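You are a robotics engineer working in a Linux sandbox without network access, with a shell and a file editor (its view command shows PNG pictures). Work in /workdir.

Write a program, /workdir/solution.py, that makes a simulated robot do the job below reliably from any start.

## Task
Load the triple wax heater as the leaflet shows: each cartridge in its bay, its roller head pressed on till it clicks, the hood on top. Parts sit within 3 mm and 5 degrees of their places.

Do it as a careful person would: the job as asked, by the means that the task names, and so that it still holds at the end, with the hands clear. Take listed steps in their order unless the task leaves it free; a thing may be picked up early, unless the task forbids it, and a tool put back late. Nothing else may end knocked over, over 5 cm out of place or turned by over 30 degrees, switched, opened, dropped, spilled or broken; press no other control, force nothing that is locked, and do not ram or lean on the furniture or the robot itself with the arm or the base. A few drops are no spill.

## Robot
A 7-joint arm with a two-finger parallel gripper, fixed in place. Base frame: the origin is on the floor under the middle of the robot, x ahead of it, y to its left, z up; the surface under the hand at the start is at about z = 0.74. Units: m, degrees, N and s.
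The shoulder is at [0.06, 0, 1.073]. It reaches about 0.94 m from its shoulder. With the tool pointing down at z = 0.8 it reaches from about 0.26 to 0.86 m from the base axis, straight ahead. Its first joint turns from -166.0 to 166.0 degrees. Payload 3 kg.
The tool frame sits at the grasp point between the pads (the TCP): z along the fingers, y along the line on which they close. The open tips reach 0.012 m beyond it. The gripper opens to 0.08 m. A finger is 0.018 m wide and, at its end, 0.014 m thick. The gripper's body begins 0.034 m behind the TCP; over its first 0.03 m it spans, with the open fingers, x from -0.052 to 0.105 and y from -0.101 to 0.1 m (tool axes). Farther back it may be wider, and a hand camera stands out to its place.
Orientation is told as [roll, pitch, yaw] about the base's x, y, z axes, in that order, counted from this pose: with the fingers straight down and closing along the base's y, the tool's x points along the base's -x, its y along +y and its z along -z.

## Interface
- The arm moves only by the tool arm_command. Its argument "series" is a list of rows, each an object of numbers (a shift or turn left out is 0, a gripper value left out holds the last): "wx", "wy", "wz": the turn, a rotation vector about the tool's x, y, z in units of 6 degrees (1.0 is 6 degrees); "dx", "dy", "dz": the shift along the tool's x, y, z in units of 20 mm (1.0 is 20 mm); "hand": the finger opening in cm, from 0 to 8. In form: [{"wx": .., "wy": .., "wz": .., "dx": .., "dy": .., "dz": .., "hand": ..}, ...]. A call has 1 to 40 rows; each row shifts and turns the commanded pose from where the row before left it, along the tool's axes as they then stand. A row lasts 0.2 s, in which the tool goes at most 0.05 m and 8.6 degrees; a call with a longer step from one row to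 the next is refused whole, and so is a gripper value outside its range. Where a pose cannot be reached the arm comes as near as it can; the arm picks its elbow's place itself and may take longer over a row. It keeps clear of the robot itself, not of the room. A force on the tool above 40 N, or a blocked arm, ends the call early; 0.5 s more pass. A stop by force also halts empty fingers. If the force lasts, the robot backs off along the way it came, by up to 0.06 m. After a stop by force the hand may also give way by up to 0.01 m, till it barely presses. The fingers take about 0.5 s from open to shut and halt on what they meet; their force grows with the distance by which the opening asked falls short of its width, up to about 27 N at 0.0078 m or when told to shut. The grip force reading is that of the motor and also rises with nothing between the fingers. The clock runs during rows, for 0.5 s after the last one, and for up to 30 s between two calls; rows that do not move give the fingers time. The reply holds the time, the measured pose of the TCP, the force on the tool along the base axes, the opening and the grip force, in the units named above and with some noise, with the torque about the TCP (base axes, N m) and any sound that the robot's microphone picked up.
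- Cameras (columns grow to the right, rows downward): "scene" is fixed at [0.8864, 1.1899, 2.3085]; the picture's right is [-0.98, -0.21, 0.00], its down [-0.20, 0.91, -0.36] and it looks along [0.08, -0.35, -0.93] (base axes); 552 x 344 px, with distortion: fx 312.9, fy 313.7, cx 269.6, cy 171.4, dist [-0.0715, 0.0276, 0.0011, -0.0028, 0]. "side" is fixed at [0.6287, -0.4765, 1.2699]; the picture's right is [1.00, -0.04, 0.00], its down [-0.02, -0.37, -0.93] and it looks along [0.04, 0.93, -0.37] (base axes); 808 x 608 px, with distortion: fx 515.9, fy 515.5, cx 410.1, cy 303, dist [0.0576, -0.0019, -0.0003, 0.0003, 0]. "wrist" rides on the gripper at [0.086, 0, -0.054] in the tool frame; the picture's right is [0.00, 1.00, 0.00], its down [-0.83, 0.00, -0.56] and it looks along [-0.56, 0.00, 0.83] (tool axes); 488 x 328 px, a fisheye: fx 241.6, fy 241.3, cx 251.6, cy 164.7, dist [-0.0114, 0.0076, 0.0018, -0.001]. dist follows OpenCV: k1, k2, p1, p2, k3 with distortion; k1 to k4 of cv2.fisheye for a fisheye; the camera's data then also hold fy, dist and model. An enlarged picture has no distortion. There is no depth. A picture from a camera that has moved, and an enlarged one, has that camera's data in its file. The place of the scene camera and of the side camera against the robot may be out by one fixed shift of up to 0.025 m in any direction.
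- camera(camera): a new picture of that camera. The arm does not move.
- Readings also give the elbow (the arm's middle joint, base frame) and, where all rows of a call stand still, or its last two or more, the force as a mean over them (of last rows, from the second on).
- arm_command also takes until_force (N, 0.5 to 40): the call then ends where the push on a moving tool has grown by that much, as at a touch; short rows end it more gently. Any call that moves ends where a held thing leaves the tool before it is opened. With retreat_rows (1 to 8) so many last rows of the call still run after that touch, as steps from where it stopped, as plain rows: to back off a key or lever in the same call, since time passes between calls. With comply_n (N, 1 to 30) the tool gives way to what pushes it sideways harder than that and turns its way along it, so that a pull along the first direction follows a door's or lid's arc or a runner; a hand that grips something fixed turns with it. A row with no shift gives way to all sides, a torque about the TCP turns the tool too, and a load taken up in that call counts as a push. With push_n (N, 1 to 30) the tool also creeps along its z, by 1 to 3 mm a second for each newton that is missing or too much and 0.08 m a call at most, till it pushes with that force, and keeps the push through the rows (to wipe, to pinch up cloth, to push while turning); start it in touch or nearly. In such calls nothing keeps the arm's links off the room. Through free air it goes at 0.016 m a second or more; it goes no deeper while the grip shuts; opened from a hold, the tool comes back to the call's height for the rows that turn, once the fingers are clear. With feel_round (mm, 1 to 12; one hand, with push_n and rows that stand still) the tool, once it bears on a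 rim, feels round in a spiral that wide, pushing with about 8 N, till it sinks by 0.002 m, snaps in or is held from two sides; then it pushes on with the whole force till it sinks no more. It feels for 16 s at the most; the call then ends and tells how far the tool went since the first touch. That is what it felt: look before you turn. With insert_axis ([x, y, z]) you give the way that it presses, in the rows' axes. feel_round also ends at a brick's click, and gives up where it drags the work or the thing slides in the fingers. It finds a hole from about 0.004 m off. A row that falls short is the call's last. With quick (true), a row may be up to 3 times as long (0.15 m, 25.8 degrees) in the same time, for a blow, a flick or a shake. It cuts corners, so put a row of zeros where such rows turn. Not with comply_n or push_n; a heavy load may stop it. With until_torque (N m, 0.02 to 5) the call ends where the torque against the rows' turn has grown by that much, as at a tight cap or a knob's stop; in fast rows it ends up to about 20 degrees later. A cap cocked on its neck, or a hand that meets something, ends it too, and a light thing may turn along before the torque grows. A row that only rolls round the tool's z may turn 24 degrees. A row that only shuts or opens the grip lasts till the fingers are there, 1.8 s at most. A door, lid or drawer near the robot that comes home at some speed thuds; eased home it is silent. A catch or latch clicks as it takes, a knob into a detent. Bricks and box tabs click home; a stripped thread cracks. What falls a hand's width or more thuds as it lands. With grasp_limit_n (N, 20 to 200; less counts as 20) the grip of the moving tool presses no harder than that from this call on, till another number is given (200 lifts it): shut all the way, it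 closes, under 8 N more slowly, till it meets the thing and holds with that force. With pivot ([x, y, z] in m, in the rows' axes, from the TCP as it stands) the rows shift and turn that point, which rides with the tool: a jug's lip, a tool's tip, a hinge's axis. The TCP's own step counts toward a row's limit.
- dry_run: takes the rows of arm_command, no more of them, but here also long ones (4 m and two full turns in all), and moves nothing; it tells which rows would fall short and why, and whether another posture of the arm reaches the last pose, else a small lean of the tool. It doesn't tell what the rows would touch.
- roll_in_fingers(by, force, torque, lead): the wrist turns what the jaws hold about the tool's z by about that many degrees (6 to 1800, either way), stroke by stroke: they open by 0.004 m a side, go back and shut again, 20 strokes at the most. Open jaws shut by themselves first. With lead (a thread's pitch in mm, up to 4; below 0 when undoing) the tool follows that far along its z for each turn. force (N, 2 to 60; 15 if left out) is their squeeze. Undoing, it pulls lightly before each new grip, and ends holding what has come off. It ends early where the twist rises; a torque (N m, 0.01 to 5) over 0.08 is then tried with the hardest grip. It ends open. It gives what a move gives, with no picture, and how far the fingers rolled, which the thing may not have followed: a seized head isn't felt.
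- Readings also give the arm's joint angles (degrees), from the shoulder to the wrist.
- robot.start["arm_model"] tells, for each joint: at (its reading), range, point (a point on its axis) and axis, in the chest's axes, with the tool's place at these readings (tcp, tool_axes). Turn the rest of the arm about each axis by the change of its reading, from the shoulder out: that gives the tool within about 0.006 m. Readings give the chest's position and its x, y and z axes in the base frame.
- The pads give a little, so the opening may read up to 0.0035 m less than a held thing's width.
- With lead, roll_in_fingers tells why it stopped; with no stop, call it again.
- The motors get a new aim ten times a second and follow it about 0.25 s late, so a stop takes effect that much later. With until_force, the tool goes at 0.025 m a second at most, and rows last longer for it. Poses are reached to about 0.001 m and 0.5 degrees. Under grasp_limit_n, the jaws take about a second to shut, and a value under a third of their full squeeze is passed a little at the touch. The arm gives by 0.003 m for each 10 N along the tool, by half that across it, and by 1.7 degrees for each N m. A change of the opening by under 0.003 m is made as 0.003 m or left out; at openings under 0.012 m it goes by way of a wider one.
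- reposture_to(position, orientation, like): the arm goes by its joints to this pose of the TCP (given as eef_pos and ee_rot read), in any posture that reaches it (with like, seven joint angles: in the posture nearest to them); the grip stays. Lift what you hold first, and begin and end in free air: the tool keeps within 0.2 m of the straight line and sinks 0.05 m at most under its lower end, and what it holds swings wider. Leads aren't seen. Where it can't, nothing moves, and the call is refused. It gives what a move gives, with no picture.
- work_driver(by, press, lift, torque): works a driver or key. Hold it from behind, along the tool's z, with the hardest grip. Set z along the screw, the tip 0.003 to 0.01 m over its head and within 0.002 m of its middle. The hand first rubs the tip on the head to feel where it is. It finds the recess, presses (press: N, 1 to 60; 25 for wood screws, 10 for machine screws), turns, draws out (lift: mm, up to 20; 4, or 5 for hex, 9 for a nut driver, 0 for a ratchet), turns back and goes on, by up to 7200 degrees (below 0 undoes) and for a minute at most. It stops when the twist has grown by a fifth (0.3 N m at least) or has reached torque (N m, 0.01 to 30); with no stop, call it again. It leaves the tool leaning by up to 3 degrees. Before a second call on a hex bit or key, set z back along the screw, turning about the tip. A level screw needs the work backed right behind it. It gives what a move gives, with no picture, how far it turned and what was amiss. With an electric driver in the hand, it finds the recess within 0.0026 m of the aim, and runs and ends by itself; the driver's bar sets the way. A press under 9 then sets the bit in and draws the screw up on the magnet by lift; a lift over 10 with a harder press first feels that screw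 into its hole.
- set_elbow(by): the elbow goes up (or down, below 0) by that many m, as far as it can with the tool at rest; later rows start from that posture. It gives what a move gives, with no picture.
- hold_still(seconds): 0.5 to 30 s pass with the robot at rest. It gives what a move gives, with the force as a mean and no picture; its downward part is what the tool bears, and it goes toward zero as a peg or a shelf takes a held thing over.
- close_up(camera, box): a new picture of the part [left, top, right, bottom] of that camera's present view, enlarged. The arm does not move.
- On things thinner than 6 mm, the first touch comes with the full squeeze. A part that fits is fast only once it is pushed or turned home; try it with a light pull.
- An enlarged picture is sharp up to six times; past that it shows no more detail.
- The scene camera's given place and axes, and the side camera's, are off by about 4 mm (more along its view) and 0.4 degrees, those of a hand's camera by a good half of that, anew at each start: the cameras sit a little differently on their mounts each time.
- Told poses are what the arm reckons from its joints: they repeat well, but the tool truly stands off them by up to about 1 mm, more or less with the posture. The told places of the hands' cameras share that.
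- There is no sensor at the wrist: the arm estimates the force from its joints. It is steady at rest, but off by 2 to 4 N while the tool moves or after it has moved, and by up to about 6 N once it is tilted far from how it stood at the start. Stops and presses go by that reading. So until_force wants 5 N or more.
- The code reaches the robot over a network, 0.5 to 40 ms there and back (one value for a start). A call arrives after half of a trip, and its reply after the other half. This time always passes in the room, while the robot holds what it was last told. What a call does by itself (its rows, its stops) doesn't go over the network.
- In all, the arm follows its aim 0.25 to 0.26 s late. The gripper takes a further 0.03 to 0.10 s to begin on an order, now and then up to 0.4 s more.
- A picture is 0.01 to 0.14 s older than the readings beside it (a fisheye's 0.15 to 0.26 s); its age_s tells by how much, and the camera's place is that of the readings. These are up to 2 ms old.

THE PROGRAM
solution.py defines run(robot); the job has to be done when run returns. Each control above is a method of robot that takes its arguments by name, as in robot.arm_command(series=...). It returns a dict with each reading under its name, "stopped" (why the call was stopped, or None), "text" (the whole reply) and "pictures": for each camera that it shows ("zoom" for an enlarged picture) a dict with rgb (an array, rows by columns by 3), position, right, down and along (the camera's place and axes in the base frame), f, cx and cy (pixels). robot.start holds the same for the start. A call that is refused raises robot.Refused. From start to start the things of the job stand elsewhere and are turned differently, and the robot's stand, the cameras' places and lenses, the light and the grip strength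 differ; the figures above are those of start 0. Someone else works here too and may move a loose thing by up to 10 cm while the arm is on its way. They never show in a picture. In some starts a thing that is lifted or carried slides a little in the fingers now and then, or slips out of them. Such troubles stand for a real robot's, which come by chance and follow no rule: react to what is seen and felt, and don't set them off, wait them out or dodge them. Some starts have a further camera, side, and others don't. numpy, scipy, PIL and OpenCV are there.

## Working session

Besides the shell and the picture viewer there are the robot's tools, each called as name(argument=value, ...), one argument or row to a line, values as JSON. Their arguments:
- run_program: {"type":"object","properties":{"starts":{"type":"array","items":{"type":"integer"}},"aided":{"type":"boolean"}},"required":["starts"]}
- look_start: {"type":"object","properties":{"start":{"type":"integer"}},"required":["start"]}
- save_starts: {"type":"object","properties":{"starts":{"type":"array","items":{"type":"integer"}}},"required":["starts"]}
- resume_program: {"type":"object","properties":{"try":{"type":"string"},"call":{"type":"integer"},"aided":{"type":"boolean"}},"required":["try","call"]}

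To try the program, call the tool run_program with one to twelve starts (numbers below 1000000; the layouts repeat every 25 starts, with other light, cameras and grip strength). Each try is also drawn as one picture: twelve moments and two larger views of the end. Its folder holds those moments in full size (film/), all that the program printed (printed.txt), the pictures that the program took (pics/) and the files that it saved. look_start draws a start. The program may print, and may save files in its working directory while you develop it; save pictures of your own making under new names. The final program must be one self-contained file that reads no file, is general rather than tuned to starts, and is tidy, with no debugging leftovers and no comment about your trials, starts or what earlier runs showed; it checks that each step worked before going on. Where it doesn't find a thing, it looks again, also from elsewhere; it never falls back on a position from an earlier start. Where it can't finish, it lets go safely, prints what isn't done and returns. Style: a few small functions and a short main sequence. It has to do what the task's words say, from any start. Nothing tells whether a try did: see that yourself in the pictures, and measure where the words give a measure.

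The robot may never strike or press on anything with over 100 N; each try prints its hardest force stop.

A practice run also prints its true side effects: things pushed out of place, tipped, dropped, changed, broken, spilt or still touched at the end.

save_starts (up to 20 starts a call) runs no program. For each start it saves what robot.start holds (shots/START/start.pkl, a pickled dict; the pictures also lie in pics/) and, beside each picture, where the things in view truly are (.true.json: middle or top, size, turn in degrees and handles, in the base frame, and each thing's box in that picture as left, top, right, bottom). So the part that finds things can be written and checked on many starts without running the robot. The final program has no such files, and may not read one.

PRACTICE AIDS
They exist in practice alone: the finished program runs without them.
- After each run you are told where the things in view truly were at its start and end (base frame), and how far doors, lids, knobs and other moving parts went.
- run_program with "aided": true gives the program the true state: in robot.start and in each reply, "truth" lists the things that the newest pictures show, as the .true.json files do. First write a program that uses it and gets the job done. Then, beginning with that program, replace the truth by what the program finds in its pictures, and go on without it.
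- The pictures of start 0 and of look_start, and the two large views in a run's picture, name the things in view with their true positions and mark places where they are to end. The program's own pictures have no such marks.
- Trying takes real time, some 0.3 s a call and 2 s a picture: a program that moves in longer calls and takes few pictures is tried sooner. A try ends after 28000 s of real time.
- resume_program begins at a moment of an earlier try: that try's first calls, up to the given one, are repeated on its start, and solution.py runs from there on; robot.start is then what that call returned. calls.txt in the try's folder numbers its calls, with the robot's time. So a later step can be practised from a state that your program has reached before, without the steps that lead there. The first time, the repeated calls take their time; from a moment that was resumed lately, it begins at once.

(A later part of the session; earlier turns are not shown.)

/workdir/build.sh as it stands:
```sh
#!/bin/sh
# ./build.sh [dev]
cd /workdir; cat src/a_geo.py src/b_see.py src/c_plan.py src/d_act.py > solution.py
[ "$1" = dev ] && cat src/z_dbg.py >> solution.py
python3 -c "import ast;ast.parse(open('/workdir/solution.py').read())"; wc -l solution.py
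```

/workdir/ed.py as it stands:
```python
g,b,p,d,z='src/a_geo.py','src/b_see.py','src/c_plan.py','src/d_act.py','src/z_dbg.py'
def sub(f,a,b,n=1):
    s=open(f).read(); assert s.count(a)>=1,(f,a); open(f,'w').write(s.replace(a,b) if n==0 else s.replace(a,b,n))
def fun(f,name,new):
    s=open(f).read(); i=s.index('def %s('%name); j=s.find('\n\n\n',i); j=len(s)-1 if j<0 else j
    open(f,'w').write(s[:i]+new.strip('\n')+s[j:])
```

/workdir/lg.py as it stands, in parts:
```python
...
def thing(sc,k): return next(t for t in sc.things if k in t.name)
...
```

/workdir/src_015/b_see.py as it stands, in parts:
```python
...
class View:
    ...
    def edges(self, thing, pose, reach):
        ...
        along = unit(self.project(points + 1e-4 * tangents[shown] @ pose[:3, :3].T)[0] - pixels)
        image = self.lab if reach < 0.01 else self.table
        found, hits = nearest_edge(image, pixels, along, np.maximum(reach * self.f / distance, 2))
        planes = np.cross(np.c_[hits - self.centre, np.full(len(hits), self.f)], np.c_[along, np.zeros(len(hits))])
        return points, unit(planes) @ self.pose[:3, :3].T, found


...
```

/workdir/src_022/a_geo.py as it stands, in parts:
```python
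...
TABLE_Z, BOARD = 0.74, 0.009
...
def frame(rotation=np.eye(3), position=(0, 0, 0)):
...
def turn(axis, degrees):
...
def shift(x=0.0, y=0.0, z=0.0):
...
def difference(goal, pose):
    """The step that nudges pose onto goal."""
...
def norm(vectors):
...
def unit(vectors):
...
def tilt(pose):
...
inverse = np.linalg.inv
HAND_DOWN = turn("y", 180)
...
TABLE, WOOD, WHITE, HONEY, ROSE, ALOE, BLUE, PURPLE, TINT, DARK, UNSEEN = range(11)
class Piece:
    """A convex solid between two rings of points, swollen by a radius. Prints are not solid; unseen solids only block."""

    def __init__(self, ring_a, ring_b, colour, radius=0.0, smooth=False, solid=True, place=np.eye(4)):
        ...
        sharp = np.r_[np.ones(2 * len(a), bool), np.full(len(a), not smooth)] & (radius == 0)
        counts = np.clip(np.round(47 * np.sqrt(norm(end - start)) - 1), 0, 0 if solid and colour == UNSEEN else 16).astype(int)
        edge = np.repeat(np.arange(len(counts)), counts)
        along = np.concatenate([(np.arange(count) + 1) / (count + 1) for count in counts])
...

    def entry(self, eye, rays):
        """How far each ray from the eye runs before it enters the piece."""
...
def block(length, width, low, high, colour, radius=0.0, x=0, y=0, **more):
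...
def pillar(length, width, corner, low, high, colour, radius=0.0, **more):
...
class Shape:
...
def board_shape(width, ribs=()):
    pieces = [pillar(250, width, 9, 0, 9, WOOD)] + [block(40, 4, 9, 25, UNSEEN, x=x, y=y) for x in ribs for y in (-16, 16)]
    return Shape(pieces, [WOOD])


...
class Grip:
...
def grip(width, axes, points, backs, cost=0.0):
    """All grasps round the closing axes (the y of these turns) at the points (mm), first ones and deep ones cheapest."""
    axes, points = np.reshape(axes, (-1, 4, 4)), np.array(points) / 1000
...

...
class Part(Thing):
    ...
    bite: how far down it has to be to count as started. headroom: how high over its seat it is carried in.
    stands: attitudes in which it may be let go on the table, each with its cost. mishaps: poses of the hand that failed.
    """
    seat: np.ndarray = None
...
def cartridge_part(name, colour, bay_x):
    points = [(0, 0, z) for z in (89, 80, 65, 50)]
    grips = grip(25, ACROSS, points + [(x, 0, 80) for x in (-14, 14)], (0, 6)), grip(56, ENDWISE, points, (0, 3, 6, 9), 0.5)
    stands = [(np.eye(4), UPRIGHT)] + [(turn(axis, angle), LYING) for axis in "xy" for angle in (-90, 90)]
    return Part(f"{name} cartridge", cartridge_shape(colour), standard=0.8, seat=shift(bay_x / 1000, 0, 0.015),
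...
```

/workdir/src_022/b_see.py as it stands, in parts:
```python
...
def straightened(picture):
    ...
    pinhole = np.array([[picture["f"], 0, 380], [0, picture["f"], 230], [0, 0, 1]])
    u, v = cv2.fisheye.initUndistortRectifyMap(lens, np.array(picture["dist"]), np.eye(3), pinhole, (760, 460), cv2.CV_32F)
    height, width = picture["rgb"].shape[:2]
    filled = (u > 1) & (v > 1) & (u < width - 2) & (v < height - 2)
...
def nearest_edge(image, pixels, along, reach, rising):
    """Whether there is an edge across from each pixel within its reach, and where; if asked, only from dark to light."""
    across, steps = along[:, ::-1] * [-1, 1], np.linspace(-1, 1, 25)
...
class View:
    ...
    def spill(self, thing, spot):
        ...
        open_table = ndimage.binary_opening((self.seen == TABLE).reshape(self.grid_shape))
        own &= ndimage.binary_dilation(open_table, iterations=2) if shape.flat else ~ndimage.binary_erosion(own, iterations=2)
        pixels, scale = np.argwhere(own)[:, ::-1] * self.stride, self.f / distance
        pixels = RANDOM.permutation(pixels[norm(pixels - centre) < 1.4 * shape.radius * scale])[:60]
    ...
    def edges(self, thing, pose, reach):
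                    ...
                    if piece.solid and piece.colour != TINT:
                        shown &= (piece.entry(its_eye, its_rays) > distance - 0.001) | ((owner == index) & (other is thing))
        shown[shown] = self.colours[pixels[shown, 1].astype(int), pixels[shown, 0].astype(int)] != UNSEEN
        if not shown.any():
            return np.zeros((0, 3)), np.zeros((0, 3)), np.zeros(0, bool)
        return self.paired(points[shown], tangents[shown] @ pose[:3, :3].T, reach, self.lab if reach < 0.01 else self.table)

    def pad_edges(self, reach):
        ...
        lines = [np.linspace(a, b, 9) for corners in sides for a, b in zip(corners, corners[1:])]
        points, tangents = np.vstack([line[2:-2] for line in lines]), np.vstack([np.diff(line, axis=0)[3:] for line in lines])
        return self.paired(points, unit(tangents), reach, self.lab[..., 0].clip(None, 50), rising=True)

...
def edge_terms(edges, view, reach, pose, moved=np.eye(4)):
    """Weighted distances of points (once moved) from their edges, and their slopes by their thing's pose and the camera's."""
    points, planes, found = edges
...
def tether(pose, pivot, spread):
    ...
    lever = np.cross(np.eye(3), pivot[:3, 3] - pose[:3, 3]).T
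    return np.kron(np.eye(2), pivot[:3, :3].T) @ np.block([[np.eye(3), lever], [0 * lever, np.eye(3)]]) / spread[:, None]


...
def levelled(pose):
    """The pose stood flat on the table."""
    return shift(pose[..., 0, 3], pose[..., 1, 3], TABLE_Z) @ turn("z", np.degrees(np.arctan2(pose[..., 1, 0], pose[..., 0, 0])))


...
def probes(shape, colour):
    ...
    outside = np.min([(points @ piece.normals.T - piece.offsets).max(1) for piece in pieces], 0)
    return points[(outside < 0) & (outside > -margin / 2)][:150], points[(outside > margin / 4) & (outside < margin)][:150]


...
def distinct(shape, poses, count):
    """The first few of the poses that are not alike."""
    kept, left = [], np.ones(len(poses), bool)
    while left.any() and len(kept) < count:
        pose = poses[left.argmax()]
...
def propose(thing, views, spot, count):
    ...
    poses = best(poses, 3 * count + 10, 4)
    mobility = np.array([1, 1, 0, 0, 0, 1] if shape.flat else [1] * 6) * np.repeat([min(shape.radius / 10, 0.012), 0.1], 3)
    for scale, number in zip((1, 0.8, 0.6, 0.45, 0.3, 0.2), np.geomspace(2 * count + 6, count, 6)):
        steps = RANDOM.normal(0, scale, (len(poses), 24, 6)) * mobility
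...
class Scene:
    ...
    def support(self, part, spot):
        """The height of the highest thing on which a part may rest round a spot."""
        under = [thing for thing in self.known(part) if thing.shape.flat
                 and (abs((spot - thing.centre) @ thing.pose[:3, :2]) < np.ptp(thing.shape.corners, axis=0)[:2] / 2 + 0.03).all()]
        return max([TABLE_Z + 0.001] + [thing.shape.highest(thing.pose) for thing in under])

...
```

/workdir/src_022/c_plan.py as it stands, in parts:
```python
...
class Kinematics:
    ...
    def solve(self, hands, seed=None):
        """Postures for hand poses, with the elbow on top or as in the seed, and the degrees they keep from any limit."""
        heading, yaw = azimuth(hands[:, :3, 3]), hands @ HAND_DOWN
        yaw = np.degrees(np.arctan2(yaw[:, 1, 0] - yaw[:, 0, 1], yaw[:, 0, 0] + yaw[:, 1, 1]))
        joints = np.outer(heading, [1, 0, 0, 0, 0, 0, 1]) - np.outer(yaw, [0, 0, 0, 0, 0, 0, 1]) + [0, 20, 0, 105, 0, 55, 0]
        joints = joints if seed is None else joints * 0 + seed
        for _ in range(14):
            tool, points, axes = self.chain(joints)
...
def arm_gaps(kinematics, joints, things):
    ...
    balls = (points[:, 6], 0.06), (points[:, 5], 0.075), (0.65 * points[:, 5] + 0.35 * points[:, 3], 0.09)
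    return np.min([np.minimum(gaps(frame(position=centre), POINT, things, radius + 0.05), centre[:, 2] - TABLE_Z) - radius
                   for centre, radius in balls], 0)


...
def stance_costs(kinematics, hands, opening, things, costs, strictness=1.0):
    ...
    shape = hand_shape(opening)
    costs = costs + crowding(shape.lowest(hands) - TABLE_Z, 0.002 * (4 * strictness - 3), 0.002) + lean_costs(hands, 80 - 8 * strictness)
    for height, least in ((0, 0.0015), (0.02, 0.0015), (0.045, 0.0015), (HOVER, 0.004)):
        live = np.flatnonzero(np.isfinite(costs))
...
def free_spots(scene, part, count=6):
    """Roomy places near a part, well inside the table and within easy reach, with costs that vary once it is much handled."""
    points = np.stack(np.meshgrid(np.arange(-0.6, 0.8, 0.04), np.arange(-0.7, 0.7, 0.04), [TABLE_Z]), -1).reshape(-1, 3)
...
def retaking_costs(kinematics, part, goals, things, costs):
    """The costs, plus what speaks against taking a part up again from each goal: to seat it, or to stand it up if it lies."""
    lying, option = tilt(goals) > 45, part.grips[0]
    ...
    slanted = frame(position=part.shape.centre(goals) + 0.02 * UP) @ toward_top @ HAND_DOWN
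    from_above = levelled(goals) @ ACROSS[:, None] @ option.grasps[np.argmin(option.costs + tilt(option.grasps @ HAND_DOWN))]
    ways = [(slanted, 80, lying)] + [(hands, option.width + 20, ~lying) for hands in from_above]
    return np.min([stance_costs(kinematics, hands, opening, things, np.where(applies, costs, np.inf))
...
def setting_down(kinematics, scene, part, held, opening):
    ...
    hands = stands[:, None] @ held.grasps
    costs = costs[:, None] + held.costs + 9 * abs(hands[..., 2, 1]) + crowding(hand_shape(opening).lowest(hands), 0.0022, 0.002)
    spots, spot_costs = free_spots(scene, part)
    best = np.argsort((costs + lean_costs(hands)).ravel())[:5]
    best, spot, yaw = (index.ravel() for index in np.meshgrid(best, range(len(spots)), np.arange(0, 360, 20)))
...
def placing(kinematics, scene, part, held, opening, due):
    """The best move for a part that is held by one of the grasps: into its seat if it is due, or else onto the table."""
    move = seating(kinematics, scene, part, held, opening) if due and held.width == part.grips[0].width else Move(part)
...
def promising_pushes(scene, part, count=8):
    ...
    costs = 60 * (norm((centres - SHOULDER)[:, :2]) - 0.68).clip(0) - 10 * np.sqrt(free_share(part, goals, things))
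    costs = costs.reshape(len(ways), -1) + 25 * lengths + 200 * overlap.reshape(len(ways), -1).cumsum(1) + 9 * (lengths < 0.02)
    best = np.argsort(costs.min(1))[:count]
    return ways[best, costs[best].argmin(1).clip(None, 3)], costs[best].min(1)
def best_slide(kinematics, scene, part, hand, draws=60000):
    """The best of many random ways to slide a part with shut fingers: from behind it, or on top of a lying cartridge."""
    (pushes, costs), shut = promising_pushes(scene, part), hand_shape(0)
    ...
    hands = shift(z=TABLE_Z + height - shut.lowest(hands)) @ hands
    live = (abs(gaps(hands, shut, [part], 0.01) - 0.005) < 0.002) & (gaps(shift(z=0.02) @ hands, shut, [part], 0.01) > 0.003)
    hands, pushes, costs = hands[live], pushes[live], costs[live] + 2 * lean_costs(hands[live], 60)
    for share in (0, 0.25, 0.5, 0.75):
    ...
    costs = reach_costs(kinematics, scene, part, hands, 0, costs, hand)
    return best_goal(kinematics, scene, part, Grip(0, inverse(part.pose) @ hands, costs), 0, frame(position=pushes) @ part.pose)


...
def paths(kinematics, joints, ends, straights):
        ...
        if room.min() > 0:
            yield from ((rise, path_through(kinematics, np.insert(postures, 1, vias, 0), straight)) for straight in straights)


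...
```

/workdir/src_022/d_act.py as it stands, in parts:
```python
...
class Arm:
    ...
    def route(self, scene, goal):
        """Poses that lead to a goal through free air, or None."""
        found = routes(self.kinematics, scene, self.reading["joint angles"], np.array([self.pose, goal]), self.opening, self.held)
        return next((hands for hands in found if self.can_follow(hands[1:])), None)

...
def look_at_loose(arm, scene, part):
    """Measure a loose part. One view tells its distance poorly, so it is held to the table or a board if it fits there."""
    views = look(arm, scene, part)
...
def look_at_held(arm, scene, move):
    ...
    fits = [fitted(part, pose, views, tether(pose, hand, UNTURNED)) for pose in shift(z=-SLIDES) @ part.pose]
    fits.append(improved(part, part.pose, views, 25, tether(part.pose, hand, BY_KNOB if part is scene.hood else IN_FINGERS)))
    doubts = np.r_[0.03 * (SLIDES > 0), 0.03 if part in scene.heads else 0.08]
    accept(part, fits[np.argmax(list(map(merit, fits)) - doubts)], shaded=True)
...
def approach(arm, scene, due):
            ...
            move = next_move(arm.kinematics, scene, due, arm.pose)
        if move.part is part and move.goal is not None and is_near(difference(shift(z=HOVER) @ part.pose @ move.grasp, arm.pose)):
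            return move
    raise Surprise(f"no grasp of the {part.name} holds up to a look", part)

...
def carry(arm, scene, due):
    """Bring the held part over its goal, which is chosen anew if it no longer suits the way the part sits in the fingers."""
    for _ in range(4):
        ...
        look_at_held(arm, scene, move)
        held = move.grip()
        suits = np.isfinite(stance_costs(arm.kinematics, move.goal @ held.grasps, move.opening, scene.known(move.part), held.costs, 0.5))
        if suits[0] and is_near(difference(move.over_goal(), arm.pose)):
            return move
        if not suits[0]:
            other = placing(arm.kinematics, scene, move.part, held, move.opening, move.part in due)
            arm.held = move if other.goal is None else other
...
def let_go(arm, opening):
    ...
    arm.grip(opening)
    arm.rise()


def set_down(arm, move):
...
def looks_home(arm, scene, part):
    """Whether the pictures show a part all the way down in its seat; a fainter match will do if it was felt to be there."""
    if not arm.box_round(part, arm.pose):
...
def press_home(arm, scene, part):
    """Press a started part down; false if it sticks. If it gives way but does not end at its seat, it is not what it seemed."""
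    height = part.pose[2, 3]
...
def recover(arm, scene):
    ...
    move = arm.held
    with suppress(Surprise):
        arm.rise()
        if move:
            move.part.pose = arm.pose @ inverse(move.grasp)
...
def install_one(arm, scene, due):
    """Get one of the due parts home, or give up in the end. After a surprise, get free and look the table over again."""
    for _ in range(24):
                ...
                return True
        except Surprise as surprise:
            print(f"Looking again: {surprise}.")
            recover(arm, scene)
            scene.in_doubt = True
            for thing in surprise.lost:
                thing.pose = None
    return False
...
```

```bash
cd /workdir; cat > e40.py <<'E'
from ed import *
sub(g,'"""A convex solid between two rings of points, swollen by a radius. Prints are not solid; unseen solids only block."""',
 '"""A convex body between two rings of points, swollen by a radius. Prints are not solid; unseen ones only block."""')
sub(g,'''        counts = np.clip(np.round(47 * np.sqrt(norm(end - start)) - 1), 0, 0 if solid and colour == UNSEEN else 16).astype(int)
''','''        most = 0 if solid and colour == UNSEEN else 16
        counts = np.round(47 * np.sqrt(norm(end - start)) - 1).clip(0, most).astype(int)
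''')
sub(g,'''    pieces = [pillar(250, width, 9, 0, 9, WOOD)] + [block(40, 4, 9, 25, UNSEEN, x=x, y=y) for x in ribs for y in (-16, 16)]
''','''    pieces = [pillar(250, width, 9, 0, 9, WOOD)]
    pieces += [block(40, 4, 9, 25, UNSEEN, x=x, y=y) for x in ribs for y in (-16, 16)]
''')
sub(g,'"""All grasps round the closing axes (the y of these turns) at the points (mm), first ones and deep ones cheapest."""',
 '"""All grasps round the closing axes (the y of these turns) at the points (mm); first and deep ones cost least."""')
sub(g,'''    stands: attitudes in which it may be let go on the table, each with its cost. mishaps: poses of the hand that failed.
''','''    stands: attitudes in which it may be let go on the table, each with its cost. mishaps: hand poses that failed.
''')
sub(g,'''    grips = grip(25, ACROSS, points + [(x, 0, 80) for x in (-14, 14)], (0, 6)), grip(56, ENDWISE, points, (0, 3, 6, 9), 0.5)
''','''    grips = (grip(25, ACROSS, points + [(x, 0, 80) for x in (-14, 14)], (0, 6)),
             grip(56, ENDWISE, points, (0, 3, 6, 9), 0.5))
''')
sub(b,'''    u, v = cv2.fisheye.initUndistortRectifyMap(lens, np.array(picture["dist"]), np.eye(3), pinhole, (760, 460), cv2.CV_32F)
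''','''    distortion = np.array(picture["dist"])
    u, v = cv2.fisheye.initUndistortRectifyMap(lens, distortion, np.eye(3), pinhole, (760, 460), cv2.CV_32F)
''')
sub(b,'"""Whether there is an edge across from each pixel within its reach, and where; if asked, only from dark to light."""',
 '"""Whether there is an edge across from each pixel within its reach, and where; if rising, from dark to light."""')
sub(b,'''        own &= ndimage.binary_dilation(open_table, iterations=2) if shape.flat else ~ndimage.binary_erosion(own, iterations=2)
''','''        own &= (ndimage.binary_dilation(open_table, iterations=2) if shape.flat
                else ~ndimage.binary_erosion(own, iterations=2))
''')
sub(b,'''                        shown &= (piece.entry(its_eye, its_rays) > distance - 0.001) | ((owner == index) & (other is thing))
''','''                        its_own = (owner == index) & (other is thing)
                        shown &= its_own | (piece.entry(its_eye, its_rays) > distance - 0.001)
''')
sub(b,'''        return self.paired(points[shown], tangents[shown] @ pose[:3, :3].T, reach, self.lab if reach < 0.01 else self.table)
''','''        image = self.lab if reach < 0.01 else self.table
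        return self.paired(points[shown], tangents[shown] @ pose[:3, :3].T, reach, image)
''')
sub(b,'''        points, tangents = np.vstack([line[2:-2] for line in lines]), np.vstack([np.diff(line, axis=0)[3:] for line in lines])
        return self.paired(points, unit(tangents), reach,''','''        points = np.vstack([line[2:-2] for line in lines])
        tangents = np.vstack([np.diff(line, axis=0)[3:] for line in lines])
        return self.paired(points, unit(tangents), reach,''')
sub(b,'''"""Weighted distances of points (once moved) from their edges, and their slopes by their thing's pose and the camera's."""''',
 '''"""Weighted distances of points (once moved) from their edges, and their slopes by the pose and by the camera."""''')
sub(b,'''    return np.kron(np.eye(2), pivot[:3, :3].T) @ np.block([[np.eye(3), lever], [0 * lever, np.eye(3)]]) / spread[:, None]
''','''    at_pivot = np.block([[np.eye(3), lever], [0 * lever, np.eye(3)]])
    return np.kron(np.eye(2), pivot[:3, :3].T) @ at_pivot / spread[:, None]
''')
sub(b,'''    return shift(pose[..., 0, 3], pose[..., 1, 3], TABLE_Z) @ turn("z", np.degrees(np.arctan2(pose[..., 1, 0], pose[..., 0, 0])))
''','''    yaw = np.degrees(np.arctan2(pose[..., 1, 0], pose[..., 0, 0]))
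    return shift(pose[..., 0, 3], pose[..., 1, 3], TABLE_Z) @ turn("z", yaw)
''')
sub(b,'''    return points[(outside < 0) & (outside > -margin / 2)][:150], points[(outside > margin / 4) & (outside < margin)][:150]
''','''    inner, outer = (outside < 0) & (outside > -margin / 2), (outside > margin / 4) & (outside < margin)
    return points[inner][:150], points[outer][:150]
''')
sub(b,'''    mobility = np.array([1, 1, 0, 0, 0, 1] if shape.flat else [1] * 6) * np.repeat([min(shape.radius / 10, 0.012), 0.1], 3)
''','''    mobility = np.repeat([min(shape.radius / 10, 0.012), 0.1], 3) * ([1, 1, 0, 0, 0, 1] if shape.flat else 1)
''')
sub(b,'''        under = [thing for thing in self.known(part) if thing.shape.flat
                 and (abs((spot - thing.centre) @ thing.pose[:3, :2]) < np.ptp(thing.shape.corners, axis=0)[:2] / 2 + 0.03).all()]
''','''        under = [thing for thing in self.known(part) if thing.shape.flat and np.all(
            abs((spot - thing.centre) @ thing.pose[:3, :2]) < np.ptp(thing.shape.corners, axis=0)[:2] / 2 + 0.03)]
''')
sub(p,'"""Postures for hand poses, with the elbow on top or as in the seed, and the degrees they keep from any limit."""',
 '"""Postures for hand poses, with the elbow on top or as in the seed, and the degrees they keep from limits."""')
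sub(p,'''        joints = np.outer(heading, [1, 0, 0, 0, 0, 0, 1]) - np.outer(yaw, [0, 0, 0, 0, 0, 0, 1]) + [0, 20, 0, 105, 0, 55, 0]
        joints = joints if seed is None else joints * 0 + seed
''','''        joints = np.tile([0.0, 20, 0, 105, 0, 55, 0], (len(hands), 1))
        joints[:, 0], joints[:, 6] = heading, heading - yaw
        if seed is not None:
            joints[:] = seed
''')
sub(p,'''    return np.min([np.minimum(gaps(frame(position=centre), POINT, things, radius + 0.05), centre[:, 2] - TABLE_Z) - radius
                   for centre, radius in balls], 0)
''','''    return np.min([gaps(frame(position=centre), POINT, things, radius + 0.05).clip(None, centre[:, 2] - TABLE_Z)
                   - radius for centre, radius in balls], 0)
''')
sub(p,'''    costs = costs + crowding(shape.lowest(hands) - TABLE_Z, 0.002 * (4 * strictness - 3), 0.002) + lean_costs(hands, 80 - 8 * strictness)
''','''    costs = costs + lean_costs(hands, 80 - 8 * strictness)
    costs += crowding(shape.lowest(hands) - TABLE_Z, 0.002 * (4 * strictness - 3), 0.002)
''')
sub(p,'"""Roomy places near a part, well inside the table and within easy reach, with costs that vary once it is much handled."""',
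 '"""Roomy places near a part, well inside the table and in easy reach; their costs vary once it is much handled."""')
sub(p,'"""The costs, plus what speaks against taking a part up again from each goal: to seat it, or to stand it up if it lies."""',
 '"""The costs, plus what speaks against taking a part up again from each goal: to seat it, or to stand it up."""')
sub(p,'''    from_above = levelled(goals) @ ACROSS[:, None] @ option.grasps[np.argmin(option.costs + tilt(option.grasps @ HAND_DOWN))]
''','''    plainest = option.grasps[np.argmin(option.costs + tilt(option.grasps @ HAND_DOWN))]
    from_above = levelled(goals) @ ACROSS[:, None] @ plainest
''')
sub(p,'''    costs = costs[:, None] + held.costs + 9 * abs(hands[..., 2, 1]) + crowding(hand_shape(opening).lowest(hands), 0.0022, 0.002)
''','''    costs = costs[:, None] + held.costs + 9 * abs(hands[..., 2, 1])
    costs += crowding(hand_shape(opening).lowest(hands), 0.0022, 0.002)
''')
sub(p,'"""The best move for a part that is held by one of the grasps: into its seat if it is due, or else onto the table."""',
 '"""The best move for a part held by one of the grasps: into its seat if it is due, or else onto the table."""')
sub(p,'''    costs = costs.reshape(len(ways), -1) + 25 * lengths + 200 * overlap.reshape(len(ways), -1).cumsum(1) + 9 * (lengths < 0.02)
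''','''    costs = costs.reshape(len(ways), -1) + 200 * overlap.reshape(len(ways), -1).cumsum(1)
    costs += 25 * lengths + 9 * (lengths < 0.02)
''')
sub(p,'"""The best of many random ways to slide a part with shut fingers: from behind it, or on top of a lying cartridge."""',
 '"""The best of many random ways to slide a part with shut fingers: from behind, or on top of a lying cartridge."""')
sub(p,'''    live = (abs(gaps(hands, shut, [part], 0.01) - 0.005) < 0.002) & (gaps(shift(z=0.02) @ hands, shut, [part], 0.01) > 0.003)
''','''    at_start, on_way_down = (gaps(shift(z=above) @ hands, shut, [part], 0.01) for above in (0, 0.02))
    live = (abs(at_start - 0.005) < 0.002) & (on_way_down > 0.003)
''')
sub(p,'''    return best_goal(kinematics, scene, part, Grip(0, inverse(part.pose) @ hands, costs), 0, frame(position=pushes) @ part.pose)
''','''    goals = frame(position=pushes) @ part.pose
    return best_goal(kinematics, scene, part, Grip(0, inverse(part.pose) @ hands, costs), 0, goals)
''')
sub(p,'''            yield from ((rise, path_through(kinematics, np.insert(postures, 1, vias, 0), straight)) for straight in straights)
''','''            detour = np.insert(postures, 1, vias, 0)
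            yield from ((rise, path_through(kinematics, detour, straight)) for straight in straights)
''')
sub(d,'''        found = routes(self.kinematics, scene, self.reading["joint angles"], np.array([self.pose, goal]), self.opening, self.held)
''','''        ends = np.array([self.pose, goal])
        found = routes(self.kinematics, scene, self.reading["joint angles"], ends, self.opening, self.held)
''')
sub(d,'"""Measure a loose part. One view tells its distance poorly, so it is held to the table or a board if it fits there."""',
 '"""Measure a loose part. One view tells its distance poorly, so it is put on the table or a board if that fits."""')
sub(d,'''    fits.append(improved(part, part.pose, views, 25, tether(part.pose, hand, BY_KNOB if part is scene.hood else IN_FINGERS)))
''','''    play = BY_KNOB if part is scene.hood else IN_FINGERS
    fits.append(improved(part, part.pose, views, 25, tether(part.pose, hand, play)))
''')
sub(d,'''        if move.part is part and move.goal is not None and is_near(difference(shift(z=HOVER) @ part.pose @ move.grasp, arm.pose)):
            return move
''','''        stays = move.part is part and move.goal is not None
        if stays and is_near(difference(shift(z=HOVER) @ part.pose @ move.grasp, arm.pose)):
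            return move
''')
sub(d,'"""Bring the held part over its goal, which is chosen anew if it no longer suits the way the part sits in the fingers."""',
 '"""Bring the held part over its goal, which is chosen anew if it no longer suits how the part is held."""')
sub(d,'''        held = move.grip()
        suits = np.isfinite(stance_costs(arm.kinematics, move.goal @ held.grasps, move.opening, scene.known(move.part), held.costs, 0.5))
        if suits[0] and is_near(difference(move.over_goal(), arm.pose)):
            return move
        if not suits[0]:
''','''        held, things = move.grip(), scene.known(move.part)
        cost = stance_costs(arm.kinematics, move.goal @ held.grasps, move.opening, things, held.costs, 0.5)[0]
        if np.isfinite(cost) and is_near(difference(move.over_goal(), arm.pose)):
            return move
        if not np.isfinite(cost):
''')
sub(d,'"""Whether the pictures show a part all the way down in its seat; a fainter match will do if it was felt to be there."""',
 '"""Whether the pictures show a part right down in its seat; a fainter match will do if it was felt there."""')
sub(d,'"""Press a started part down; false if it sticks. If it gives way but does not end at its seat, it is not what it seemed."""',
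 '"""Press a started part down; false if it sticks. If it gives way but misses its seat, it has to be found anew."""')
sub(d,'"""Get one of the due parts home, or give up in the end. After a surprise, get free and look the table over again."""',
 '"""Get one of the due parts home, or give up in the end. After a surprise, get free and look round again."""')
E
python3 e40.py; ./build.sh; awk 'length($0)>120{print FILENAME":"FNR":"$0}' src/[a-d]*.py
```

```text
1670 solution.py
```

```bash
cd /workdir; cat > e41.py <<'E'
from ed import *
sub(d,'''        except Surprise as surprise:
            print(f"Looking again: {surprise}.")
            recover(arm, scene)
            scene.in_doubt = True
            for thing in surprise.lost:
''','''        except (Surprise, ValueError, arm.robot.Refused) as surprise:
            print(f"Looking again: {surprise}.")
            recover(arm, scene)
            scene.in_doubt = True
            for thing in getattr(surprise, "lost", ()):
''')
sub(d,'''    with suppress(Surprise):
        arm.rise()
''','''    with suppress(Surprise, arm.robot.Refused):
        arm.rise()
''')
sub(d,'''            break
    left = [''','''            break
    arm.rise()
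    left = [''')
E
python3 e41.py; ./build.sh dev; timeout 500 python3 t_plan.py "[100,101,102]" 2>&1 | tail -12; rm -rf src_023; cp -r src src_023
```

```text
1771 solution.py
== 100 | rose t90 c11 w56 l39>51 t0 | aloe t90 c25 w56 l4>3 t90 | aloe t90 c10 w56 l24>66 t0 | wide t110 c25 w54 l5>5 t100 | wide t110 c17 w54 l35>57 t18 | narr t103 c28 w54 l28>29 t100 | narr t110 c18 w54 l35>57 t18 | medi t111 c26 w54 l30>41 t100 | medi t110 c17 w54 l35>57 t18 n16 39s
== 101 | rose t90 c28 w56 l15>15 t90 | rose t90 c11 w56 l48>42 t0 | aloe t90 c11 w56 l18>72 t0 | wide t102 c26 w54 l18>10 t100 | wide t110 c17 w54 l35>57 t18 | narr t120 c26 w54 l31>7 t100 | narr t110 c17 w54 l35>57 t18 | medi t115 c26 w54 l10>14 t100 | medi t110 c17 w54 l35>57 t18 n16 40s
== 102 | aloe t90 c11 w56 l48>42 t0 | wide t113 c17 w54 l62>36 t15 | narr t91 c25 w54 l11>2 t100 | narr t110 c18 w54 l35>57 t18 | hood t0 c9 w20 l0>0 t0 | medi t111 c21 w54 l51>36 t24 n13 37s
```

run_program(
  starts=[94,95,96,97,98,99,100,101],
  aided=true,
)

```text
start 94: the program ran to its end; ended at 566 s after 301 calls; force stops 0; side effects: none; picture: runs/023_start94/film.png
truly, at the start (base frame, m): triple wax heater middle [0.408, 0.46, 0.782], turned -143.0 degrees; honey wax cartridge middle [0.262, 0.562, 0.794], turned 154.0 degrees; rose wax cartridge middle [0.31, 0.68, 0.803], turned 149.0 degrees; aloe wax cartridge middle [0.091, 0.669, 0.768], turned -134.0 degrees; clear hood middle [0.661, 0.343, 0.797], turned -45.0 degrees; wide roller head middle [0.69, 0.205, 0.76], turned -35.0 degrees; narrow roller head middle [0.49, 0.302, 0.751], turned -36.0 degrees; medium roller head middle [0.599, 0.281, 0.766], turned -45.0 degrees; roller head board middle [0.633, 0.315,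 0.744], turned -45.0 degrees; wax heater leaflet middle [0.663, 0.614, 0.873], turned -41.0 degrees
truly, at the end (base frame, m): triple wax heater middle [0.408, 0.46, 0.782], turned -143.0 degrees; honey wax cartridge middle [0.46, 0.5, 0.809], turned 37.0 degrees; rose wax cartridge middle [0.408, 0.46, 0.809], turned -143.0 degrees; aloe wax cartridge middle [0.356, 0.42, 0.809], turned 37.0 degrees; clear hood middle [0.408, 0.46, 0.866], turned 37.0 degrees; wide roller head middle [0.46, 0.5, 0.87], turned -143.0 degrees; narrow roller head middle [0.407, 0.46, 0.871], turned 38.0 degrees; medium roller head middle [0.356, 0.42, 0.87], turned 37.0 degrees; wax heater leaflet middle [0.663, 0.614, 0.873], turned -41.0 degrees; roller head board middle [0.633, 0.315, 0.744], turned -45.0 degrees; cartridge board middle [0.244, 0.698, 0.752], turned -45.0 degrees
The heater is loaded. real 1274 cpu 162 rss 457

start 95: the program ran to its end; ended at 1372 s after 789 calls; force stops 1, the hardest at 40 N; side effects: none; picture: runs/023_start95/film.png
truly, at the start (base frame, m): triple wax heater middle [0.361, 0.542, 0.782], turned 47.0 degrees; honey wax cartridge middle [0.236, 0.647, 0.752], turned -157.0 degrees; rose wax cartridge middle [0.399, 0.767, 0.752], turned 140.0 degrees; aloe wax cartridge middle [0.098, 0.79, 0.794], turned 41.0 degrees; clear hood middle [0.725, 0.353, 0.797], turned 132.0 degrees; wide roller head middle [0.642, 0.232, 0.752], turned -40.0 degrees; narrow roller head middle [0.529, 0.391, 0.761], turned 97.0 degrees; medium roller head middle [0.556, 0.315, 0.751], turned -171.0 degrees
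truly, at the end (base frame, m): triple wax heater middle [0.361, 0.542, 0.782], turned 47.0 degrees; honey wax cartridge middle [0.316, 0.494, 0.809], turned 47.0 degrees; rose wax cartridge middle [0.361, 0.542, 0.809], turned 47.0 degrees; aloe wax cartridge middle [0.407, 0.591, 0.809], turned 47.0 degrees; clear hood middle [0.362, 0.543, 0.866], turned -133.0 degrees; wide roller head middle [0.317, 0.494, 0.871], turned -133.0 degrees; narrow roller head middle [0.361, 0.542, 0.87], turned 47.0 degrees; medium roller head middle [0.407, 0.591, 0.871], turned 47.0 degrees; wax heater leaflet middle [0.687, 0.673, 0.873], turned -31.0 degrees; cartridge board middle [0.219, 0.783, 0.752], turned -49.0 degrees; roller head board middle [0.633, 0.386, 0.744], turned -45.0 degrees
Looking again: the rose cartridge slipped out of the fingers.
Looking again: the rose cartridge slipped out of the fingers.
Looking again: the rose cartridge slipped out of the fingers.
Looking again: the rose cartridge slipped out of the fingers.
Looking again: the rose cartridge has been slid aside.
Looking again: the rose cartridge has been slid aside.
Looking again: the rose cartridge has been slid aside.
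Looking again: the rose cartridge has been slid aside.
Looking again: the narrow head slipped out of the fingers.
Looking again: the medium head slipped out of the fingers.
The heater is loaded. real 2777 cpu 317 rss 959

start 96: the program ran to its end; ended at 724 s after 391 calls; force stops 0; side effects: none; picture: runs/023_start96/film.png
truly, at the start (base frame, m): triple wax heater middle [0.385, 0.498, 0.782], turned 9.0 degrees; honey wax cartridge middle [0.202, 0.624, 0.758], turned -103.0 degrees; rose wax cartridge middle [0.179, 0.568, 0.752], turned 80.0 degrees; aloe wax cartridge middle [0.097, 0.709, 0.752], turned -156.0 degrees; clear hood middle [0.63, 0.382, 0.797], turned -46.0 degrees; wide roller head middle [0.61, 0.213, 0.757], turned 55.0 degrees; narrow roller head middle [0.521, 0.348, 0.761], turned 42.0 degrees; medium roller head middle [0.567, 0.32, 0.766], turned -46.0 degrees
truly, at the end (base frame, m): triple wax heater middle [0.385, 0.498, 0.782], turned 9.0 degrees; honey wax cartridge middle [0.32, 0.488, 0.809], turned 9.0 degrees; rose wax cartridge middle [0.385, 0.499, 0.809], turned -171.0 degrees; aloe wax cartridge middle [0.45, 0.509, 0.809], turned 9.0 degrees; clear hood middle [0.385, 0.498, 0.866], turned -171.0 degrees; wide roller head middle [0.32, 0.488, 0.87], turned -171.0 degrees; narrow roller head middle [0.385, 0.499, 0.87], turned 9.0 degrees; medium roller head middle [0.45, 0.509, 0.87], turned -171.0 degrees; wax heater leaflet middle [0.587, 0.676, 0.873], turned -43.0 degrees; roller head board middle [0.602, 0.354, 0.744], turned -46.0 degrees; cartridge board middle [0.202, 0.732, 0.752], turned -45.0 degrees
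Looking again: the rose cartridge has been slid aside.
The heater is loaded. real 1680 cpu 190 rss 875

start 97: the program ran to its end; ended at 892 s after 517 calls; force stops 1, the hardest at 44 N; side effects: none; picture: runs/023_start97/film.png
truly, at the start (base frame, m): triple wax heater middle [0.316, 0.474, 0.782], turned 142.0 degrees; honey wax cartridge middle [0.226, 0.605, 0.794], turned 28.0 degrees; rose wax cartridge middle [0.183, 0.698, 0.803], turned 134.0 degrees; aloe wax cartridge middle [0.056, 0.75, 0.794], turned -64.0 degrees; clear hood middle [0.626, 0.378, 0.797], turned -45.0 degrees; wide roller head middle [0.602, 0.209, 0.756], turned -176.0 degrees; narrow roller head middle [0.471, 0.393, 0.761], turned -54.0 degrees; medium roller head middle [0.498, 0.3, 0.751], turned -48.0 degrees; roller head board middle [0.598, 0.35, 0.744], turned -45.0 degrees
truly, at the end (base frame, m): triple wax heater middle [0.317, 0.474, 0.782], turned 142.0 degrees; honey wax cartridge middle [0.368, 0.433, 0.809], turned 142.0 degrees; rose wax cartridge middle [0.316, 0.474, 0.809], turned 142.0 degrees; aloe wax cartridge middle [0.265, 0.515, 0.809], turned -38.0 degrees; clear hood middle [0.317, 0.474, 0.866], turned -38.0 degrees; wide roller head middle [0.368, 0.433, 0.871], turned 142.0 degrees; narrow roller head middle [0.316, 0.474, 0.87], turned 142.0 degrees; medium roller head middle [0.265, 0.515, 0.871], turned 142.0 degrees; cartridge board middle [0.202, 0.732, 0.752], turned -45.0 degrees; roller head board middle [0.597, 0.35, 0.744], turned -45.0 degrees
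Looking again: the aloe cartridge slipped out of the fingers.
Looking again: the medium head slipped out of the fingers.
Looking again: the narrow head slipped out of the fingers.
The heater is loaded. real 1914 cpu 211 rss 475

start 98: the program ran to its end; ended at 618 s after 345 calls; force stops 0; side effects: none; picture: runs/023_start98/film.png
truly, at the start (base frame, m): triple wax heater middle [0.445, 0.577, 0.782], turned -32.0 degrees; honey wax cartridge middle [0.272, 0.803, 0.803], turned -45.0 degrees; rose wax cartridge middle [0.333, 0.742, 0.803], turned -45.0 degrees; aloe wax cartridge middle [0.118, 0.845, 0.794], turned 151.0 degrees; clear hood middle [0.781, 0.358, 0.797], turned -50.0 degrees; wide roller head middle [0.709, 0.296, 0.76], turned -136.0 degrees; narrow roller head middle [0.55, 0.43, 0.761], turned -156.0 degrees; medium roller head middle [0.634, 0.387, 0.766], turned -45.0 degrees
truly, at the end (base frame, m): triple wax heater middle [0.446, 0.577, 0.782], turned -32.0 degrees; honey wax cartridge middle [0.39, 0.613, 0.809], turned -32.0 degrees; rose wax cartridge middle [0.446, 0.577, 0.809], turned -32.0 degrees; aloe wax cartridge middle [0.502, 0.542, 0.809], turned 148.0 degrees; clear hood middle [0.446, 0.577, 0.866], turned 147.0 degrees; wide roller head middle [0.39, 0.613, 0.87], turned 148.0 degrees; narrow roller head middle [0.446, 0.577, 0.87], turned 148.0 degrees; medium roller head middle [0.502, 0.542, 0.871], turned 148.0 degrees; wax heater leaflet middle [0.711, 0.692, 0.873], turned -43.0 degrees; roller head board middle [0.668, 0.421, 0.744], turned -45.0 degrees; cartridge board middle [0.272, 0.803, 0.752], turned -45.0 degrees
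The heater is loaded. real 1431 cpu 169 rss 465

start 99: the program ran to its end; ended at 669 s after 385 calls; force stops 0; side effects: none; picture: runs/023_start99/film.png
truly, at the start (base frame, m): triple wax heater middle [0.438, 0.59, 0.782], turned -173.0 degrees; honey wax cartridge middle [0.275, 0.698, 0.794], turned -39.0 degrees; rose wax cartridge middle [0.333, 0.742, 0.803], turned -45.0 degrees; aloe wax cartridge middle [0.172, 0.796, 0.794], turned -7.0 degrees; clear hood middle [0.721, 0.402, 0.797], turned 146.0 degrees; wide roller head middle [0.687, 0.3, 0.76], turned 163.0 degrees; narrow roller head middle [0.57, 0.471, 0.761], turned 9.0 degrees; medium roller head middle [0.559, 0.382, 0.755], turned 20.0 degrees
truly, at the end (base frame, m): triple wax heater middle [0.438, 0.59, 0.782], turned -173.0 degrees; honey wax cartridge middle [0.503, 0.598, 0.809], turned 7.0 degrees; rose wax cartridge middle [0.438, 0.59, 0.809], turned -173.0 degrees; aloe wax cartridge middle [0.372, 0.582, 0.809], turned -172.0 degrees; clear hood middle [0.438, 0.589, 0.866], turned -173.0 degrees; wide roller head middle [0.503, 0.598, 0.871], turned -173.0 degrees; narrow roller head middle [0.438, 0.59, 0.87], turned 7.0 degrees; medium roller head middle [0.372, 0.582, 0.871], turned 8.0 degrees; wax heater leaflet middle [0.727, 0.748, 0.873], turned -54.0 degrees; cartridge board middle [0.272, 0.803, 0.752], turned -45.0 degrees; roller head board middle [0.668, 0.421, 0.744], turned -45.0 degrees
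Looking again: the hood slipped out of the fingers.
The heater is loaded. real 1549 cpu 184 rss 471

start 100: the program ran to its end; ended at 1104 s after 630 calls; force stops 0; side effects: none; picture: runs/023_start100/film.png
truly, at the start (base frame, m): triple wax heater middle [0.414, 0.416, 0.782], turned -37.0 degrees; honey wax cartridge middle [0.272, 0.661, 0.803], turned -45.0 degrees; rose wax cartridge middle [0.192, 0.577, 0.752], turned -59.0 degrees; aloe wax cartridge middle [0.09, 0.796, 0.752], turned 34.0 degrees; clear hood middle [0.789, 0.278, 0.797], turned 2.0 degrees; wide roller head middle [0.639, 0.166, 0.751], turned 142.0 degrees; narrow roller head middle [0.537, 0.28, 0.757], turned -163.0 degrees; medium roller head middle [0.59, 0.347, 0.76], turned -30.0 degrees; roller head board middle [0.668, 0.279, 0.744], turned -45.0 degrees
truly, at the end (base frame, m): triple wax heater middle [0.414, 0.416, 0.782], turned -37.0 degrees; honey wax cartridge middle [0.362, 0.456, 0.809], turned -38.0 degrees; rose wax cartridge middle [0.414, 0.417, 0.809], turned 143.0 degrees; aloe wax cartridge middle [0.465, 0.376, 0.809], turned 142.0 degrees; clear hood middle [0.413, 0.417, 0.866], turned 143.0 degrees; wide roller head middle [0.362, 0.456, 0.87], turned 143.0 degrees; narrow roller head middle [0.414, 0.417, 0.871], turned -38.0 degrees; medium roller head middle [0.465, 0.376, 0.87], turned -38.0 degrees; wax heater leaflet middle [0.636, 0.62, 0.873], turned -50.0 degrees; cartridge board middle [0.272, 0.661, 0.752], turned -45.0 degrees; roller head board middle [0.668, 0.279, 0.744], turned -45.0 degrees
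Looking again: the rose cartridge slipped out of the fingers.
Looking again: the aloe cartridge slipped out of the fingers.
Looking again: the aloe cartridge slipped out of the fingers.
Looking again: the aloe cartridge slipped out of the fingers.
Looking again: the wide head slipped out of the fingers.
Looking again: the medium head slipped out of the fingers.
The heater is loaded. real 2303 cpu 240 rss 473

start 101: the program ran to its end; ended at 802 s after 447 calls; force stops 1, the hardest at 40 N; side effects: none; picture: runs/023_start101/film.png
truly, at the start (base frame, m): triple wax heater middle [0.417, 0.488, 0.782], turned -45.0 degrees; honey wax cartridge middle [0.245, 0.655, 0.794], turned -168.0 degrees; rose wax cartridge middle [0.402, 0.755, 0.752], turned 123.0 degrees; aloe wax cartridge middle [0.128, 0.716, 0.752], turned 134.0 degrees; clear hood middle [0.697, 0.378, 0.797], turned -45.0 degrees; wide roller head middle [0.671, 0.219, 0.757], turned -167.0 degrees; narrow roller head middle [0.522, 0.355, 0.755], turned 30.0 degrees; medium roller head middle [0.559, 0.317, 0.755], turned -81.0 degrees
truly, at the end (base frame, m): triple wax heater middle [0.417, 0.488, 0.782], turned -45.0 degrees; honey wax cartridge middle [0.37, 0.535, 0.809], turned -45.0 degrees; rose wax cartridge middle [0.417, 0.488, 0.809], turned 135.0 degrees; aloe wax cartridge middle [0.464, 0.442, 0.809], turned 135.0 degrees; clear hood middle [0.417, 0.489, 0.866], turned -45.0 degrees; wide roller head middle [0.37, 0.535, 0.871], turned -45.0 degrees; narrow roller head middle [0.417, 0.488, 0.871], turned 135.0 degrees; medium roller head middle [0.464, 0.442, 0.871], turned 135.0 degrees; wax heater leaflet middle [0.665, 0.719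, 0.873], turned -45.0 degrees; cartridge board middle [0.272, 0.731, 0.752], turned -45.0 degrees; roller head board middle [0.668, 0.35, 0.744], turned -45.0 degrees
Looking again: the wide head is not as expected.
The heater is loaded. real 1835 cpu 195 rss 471
```

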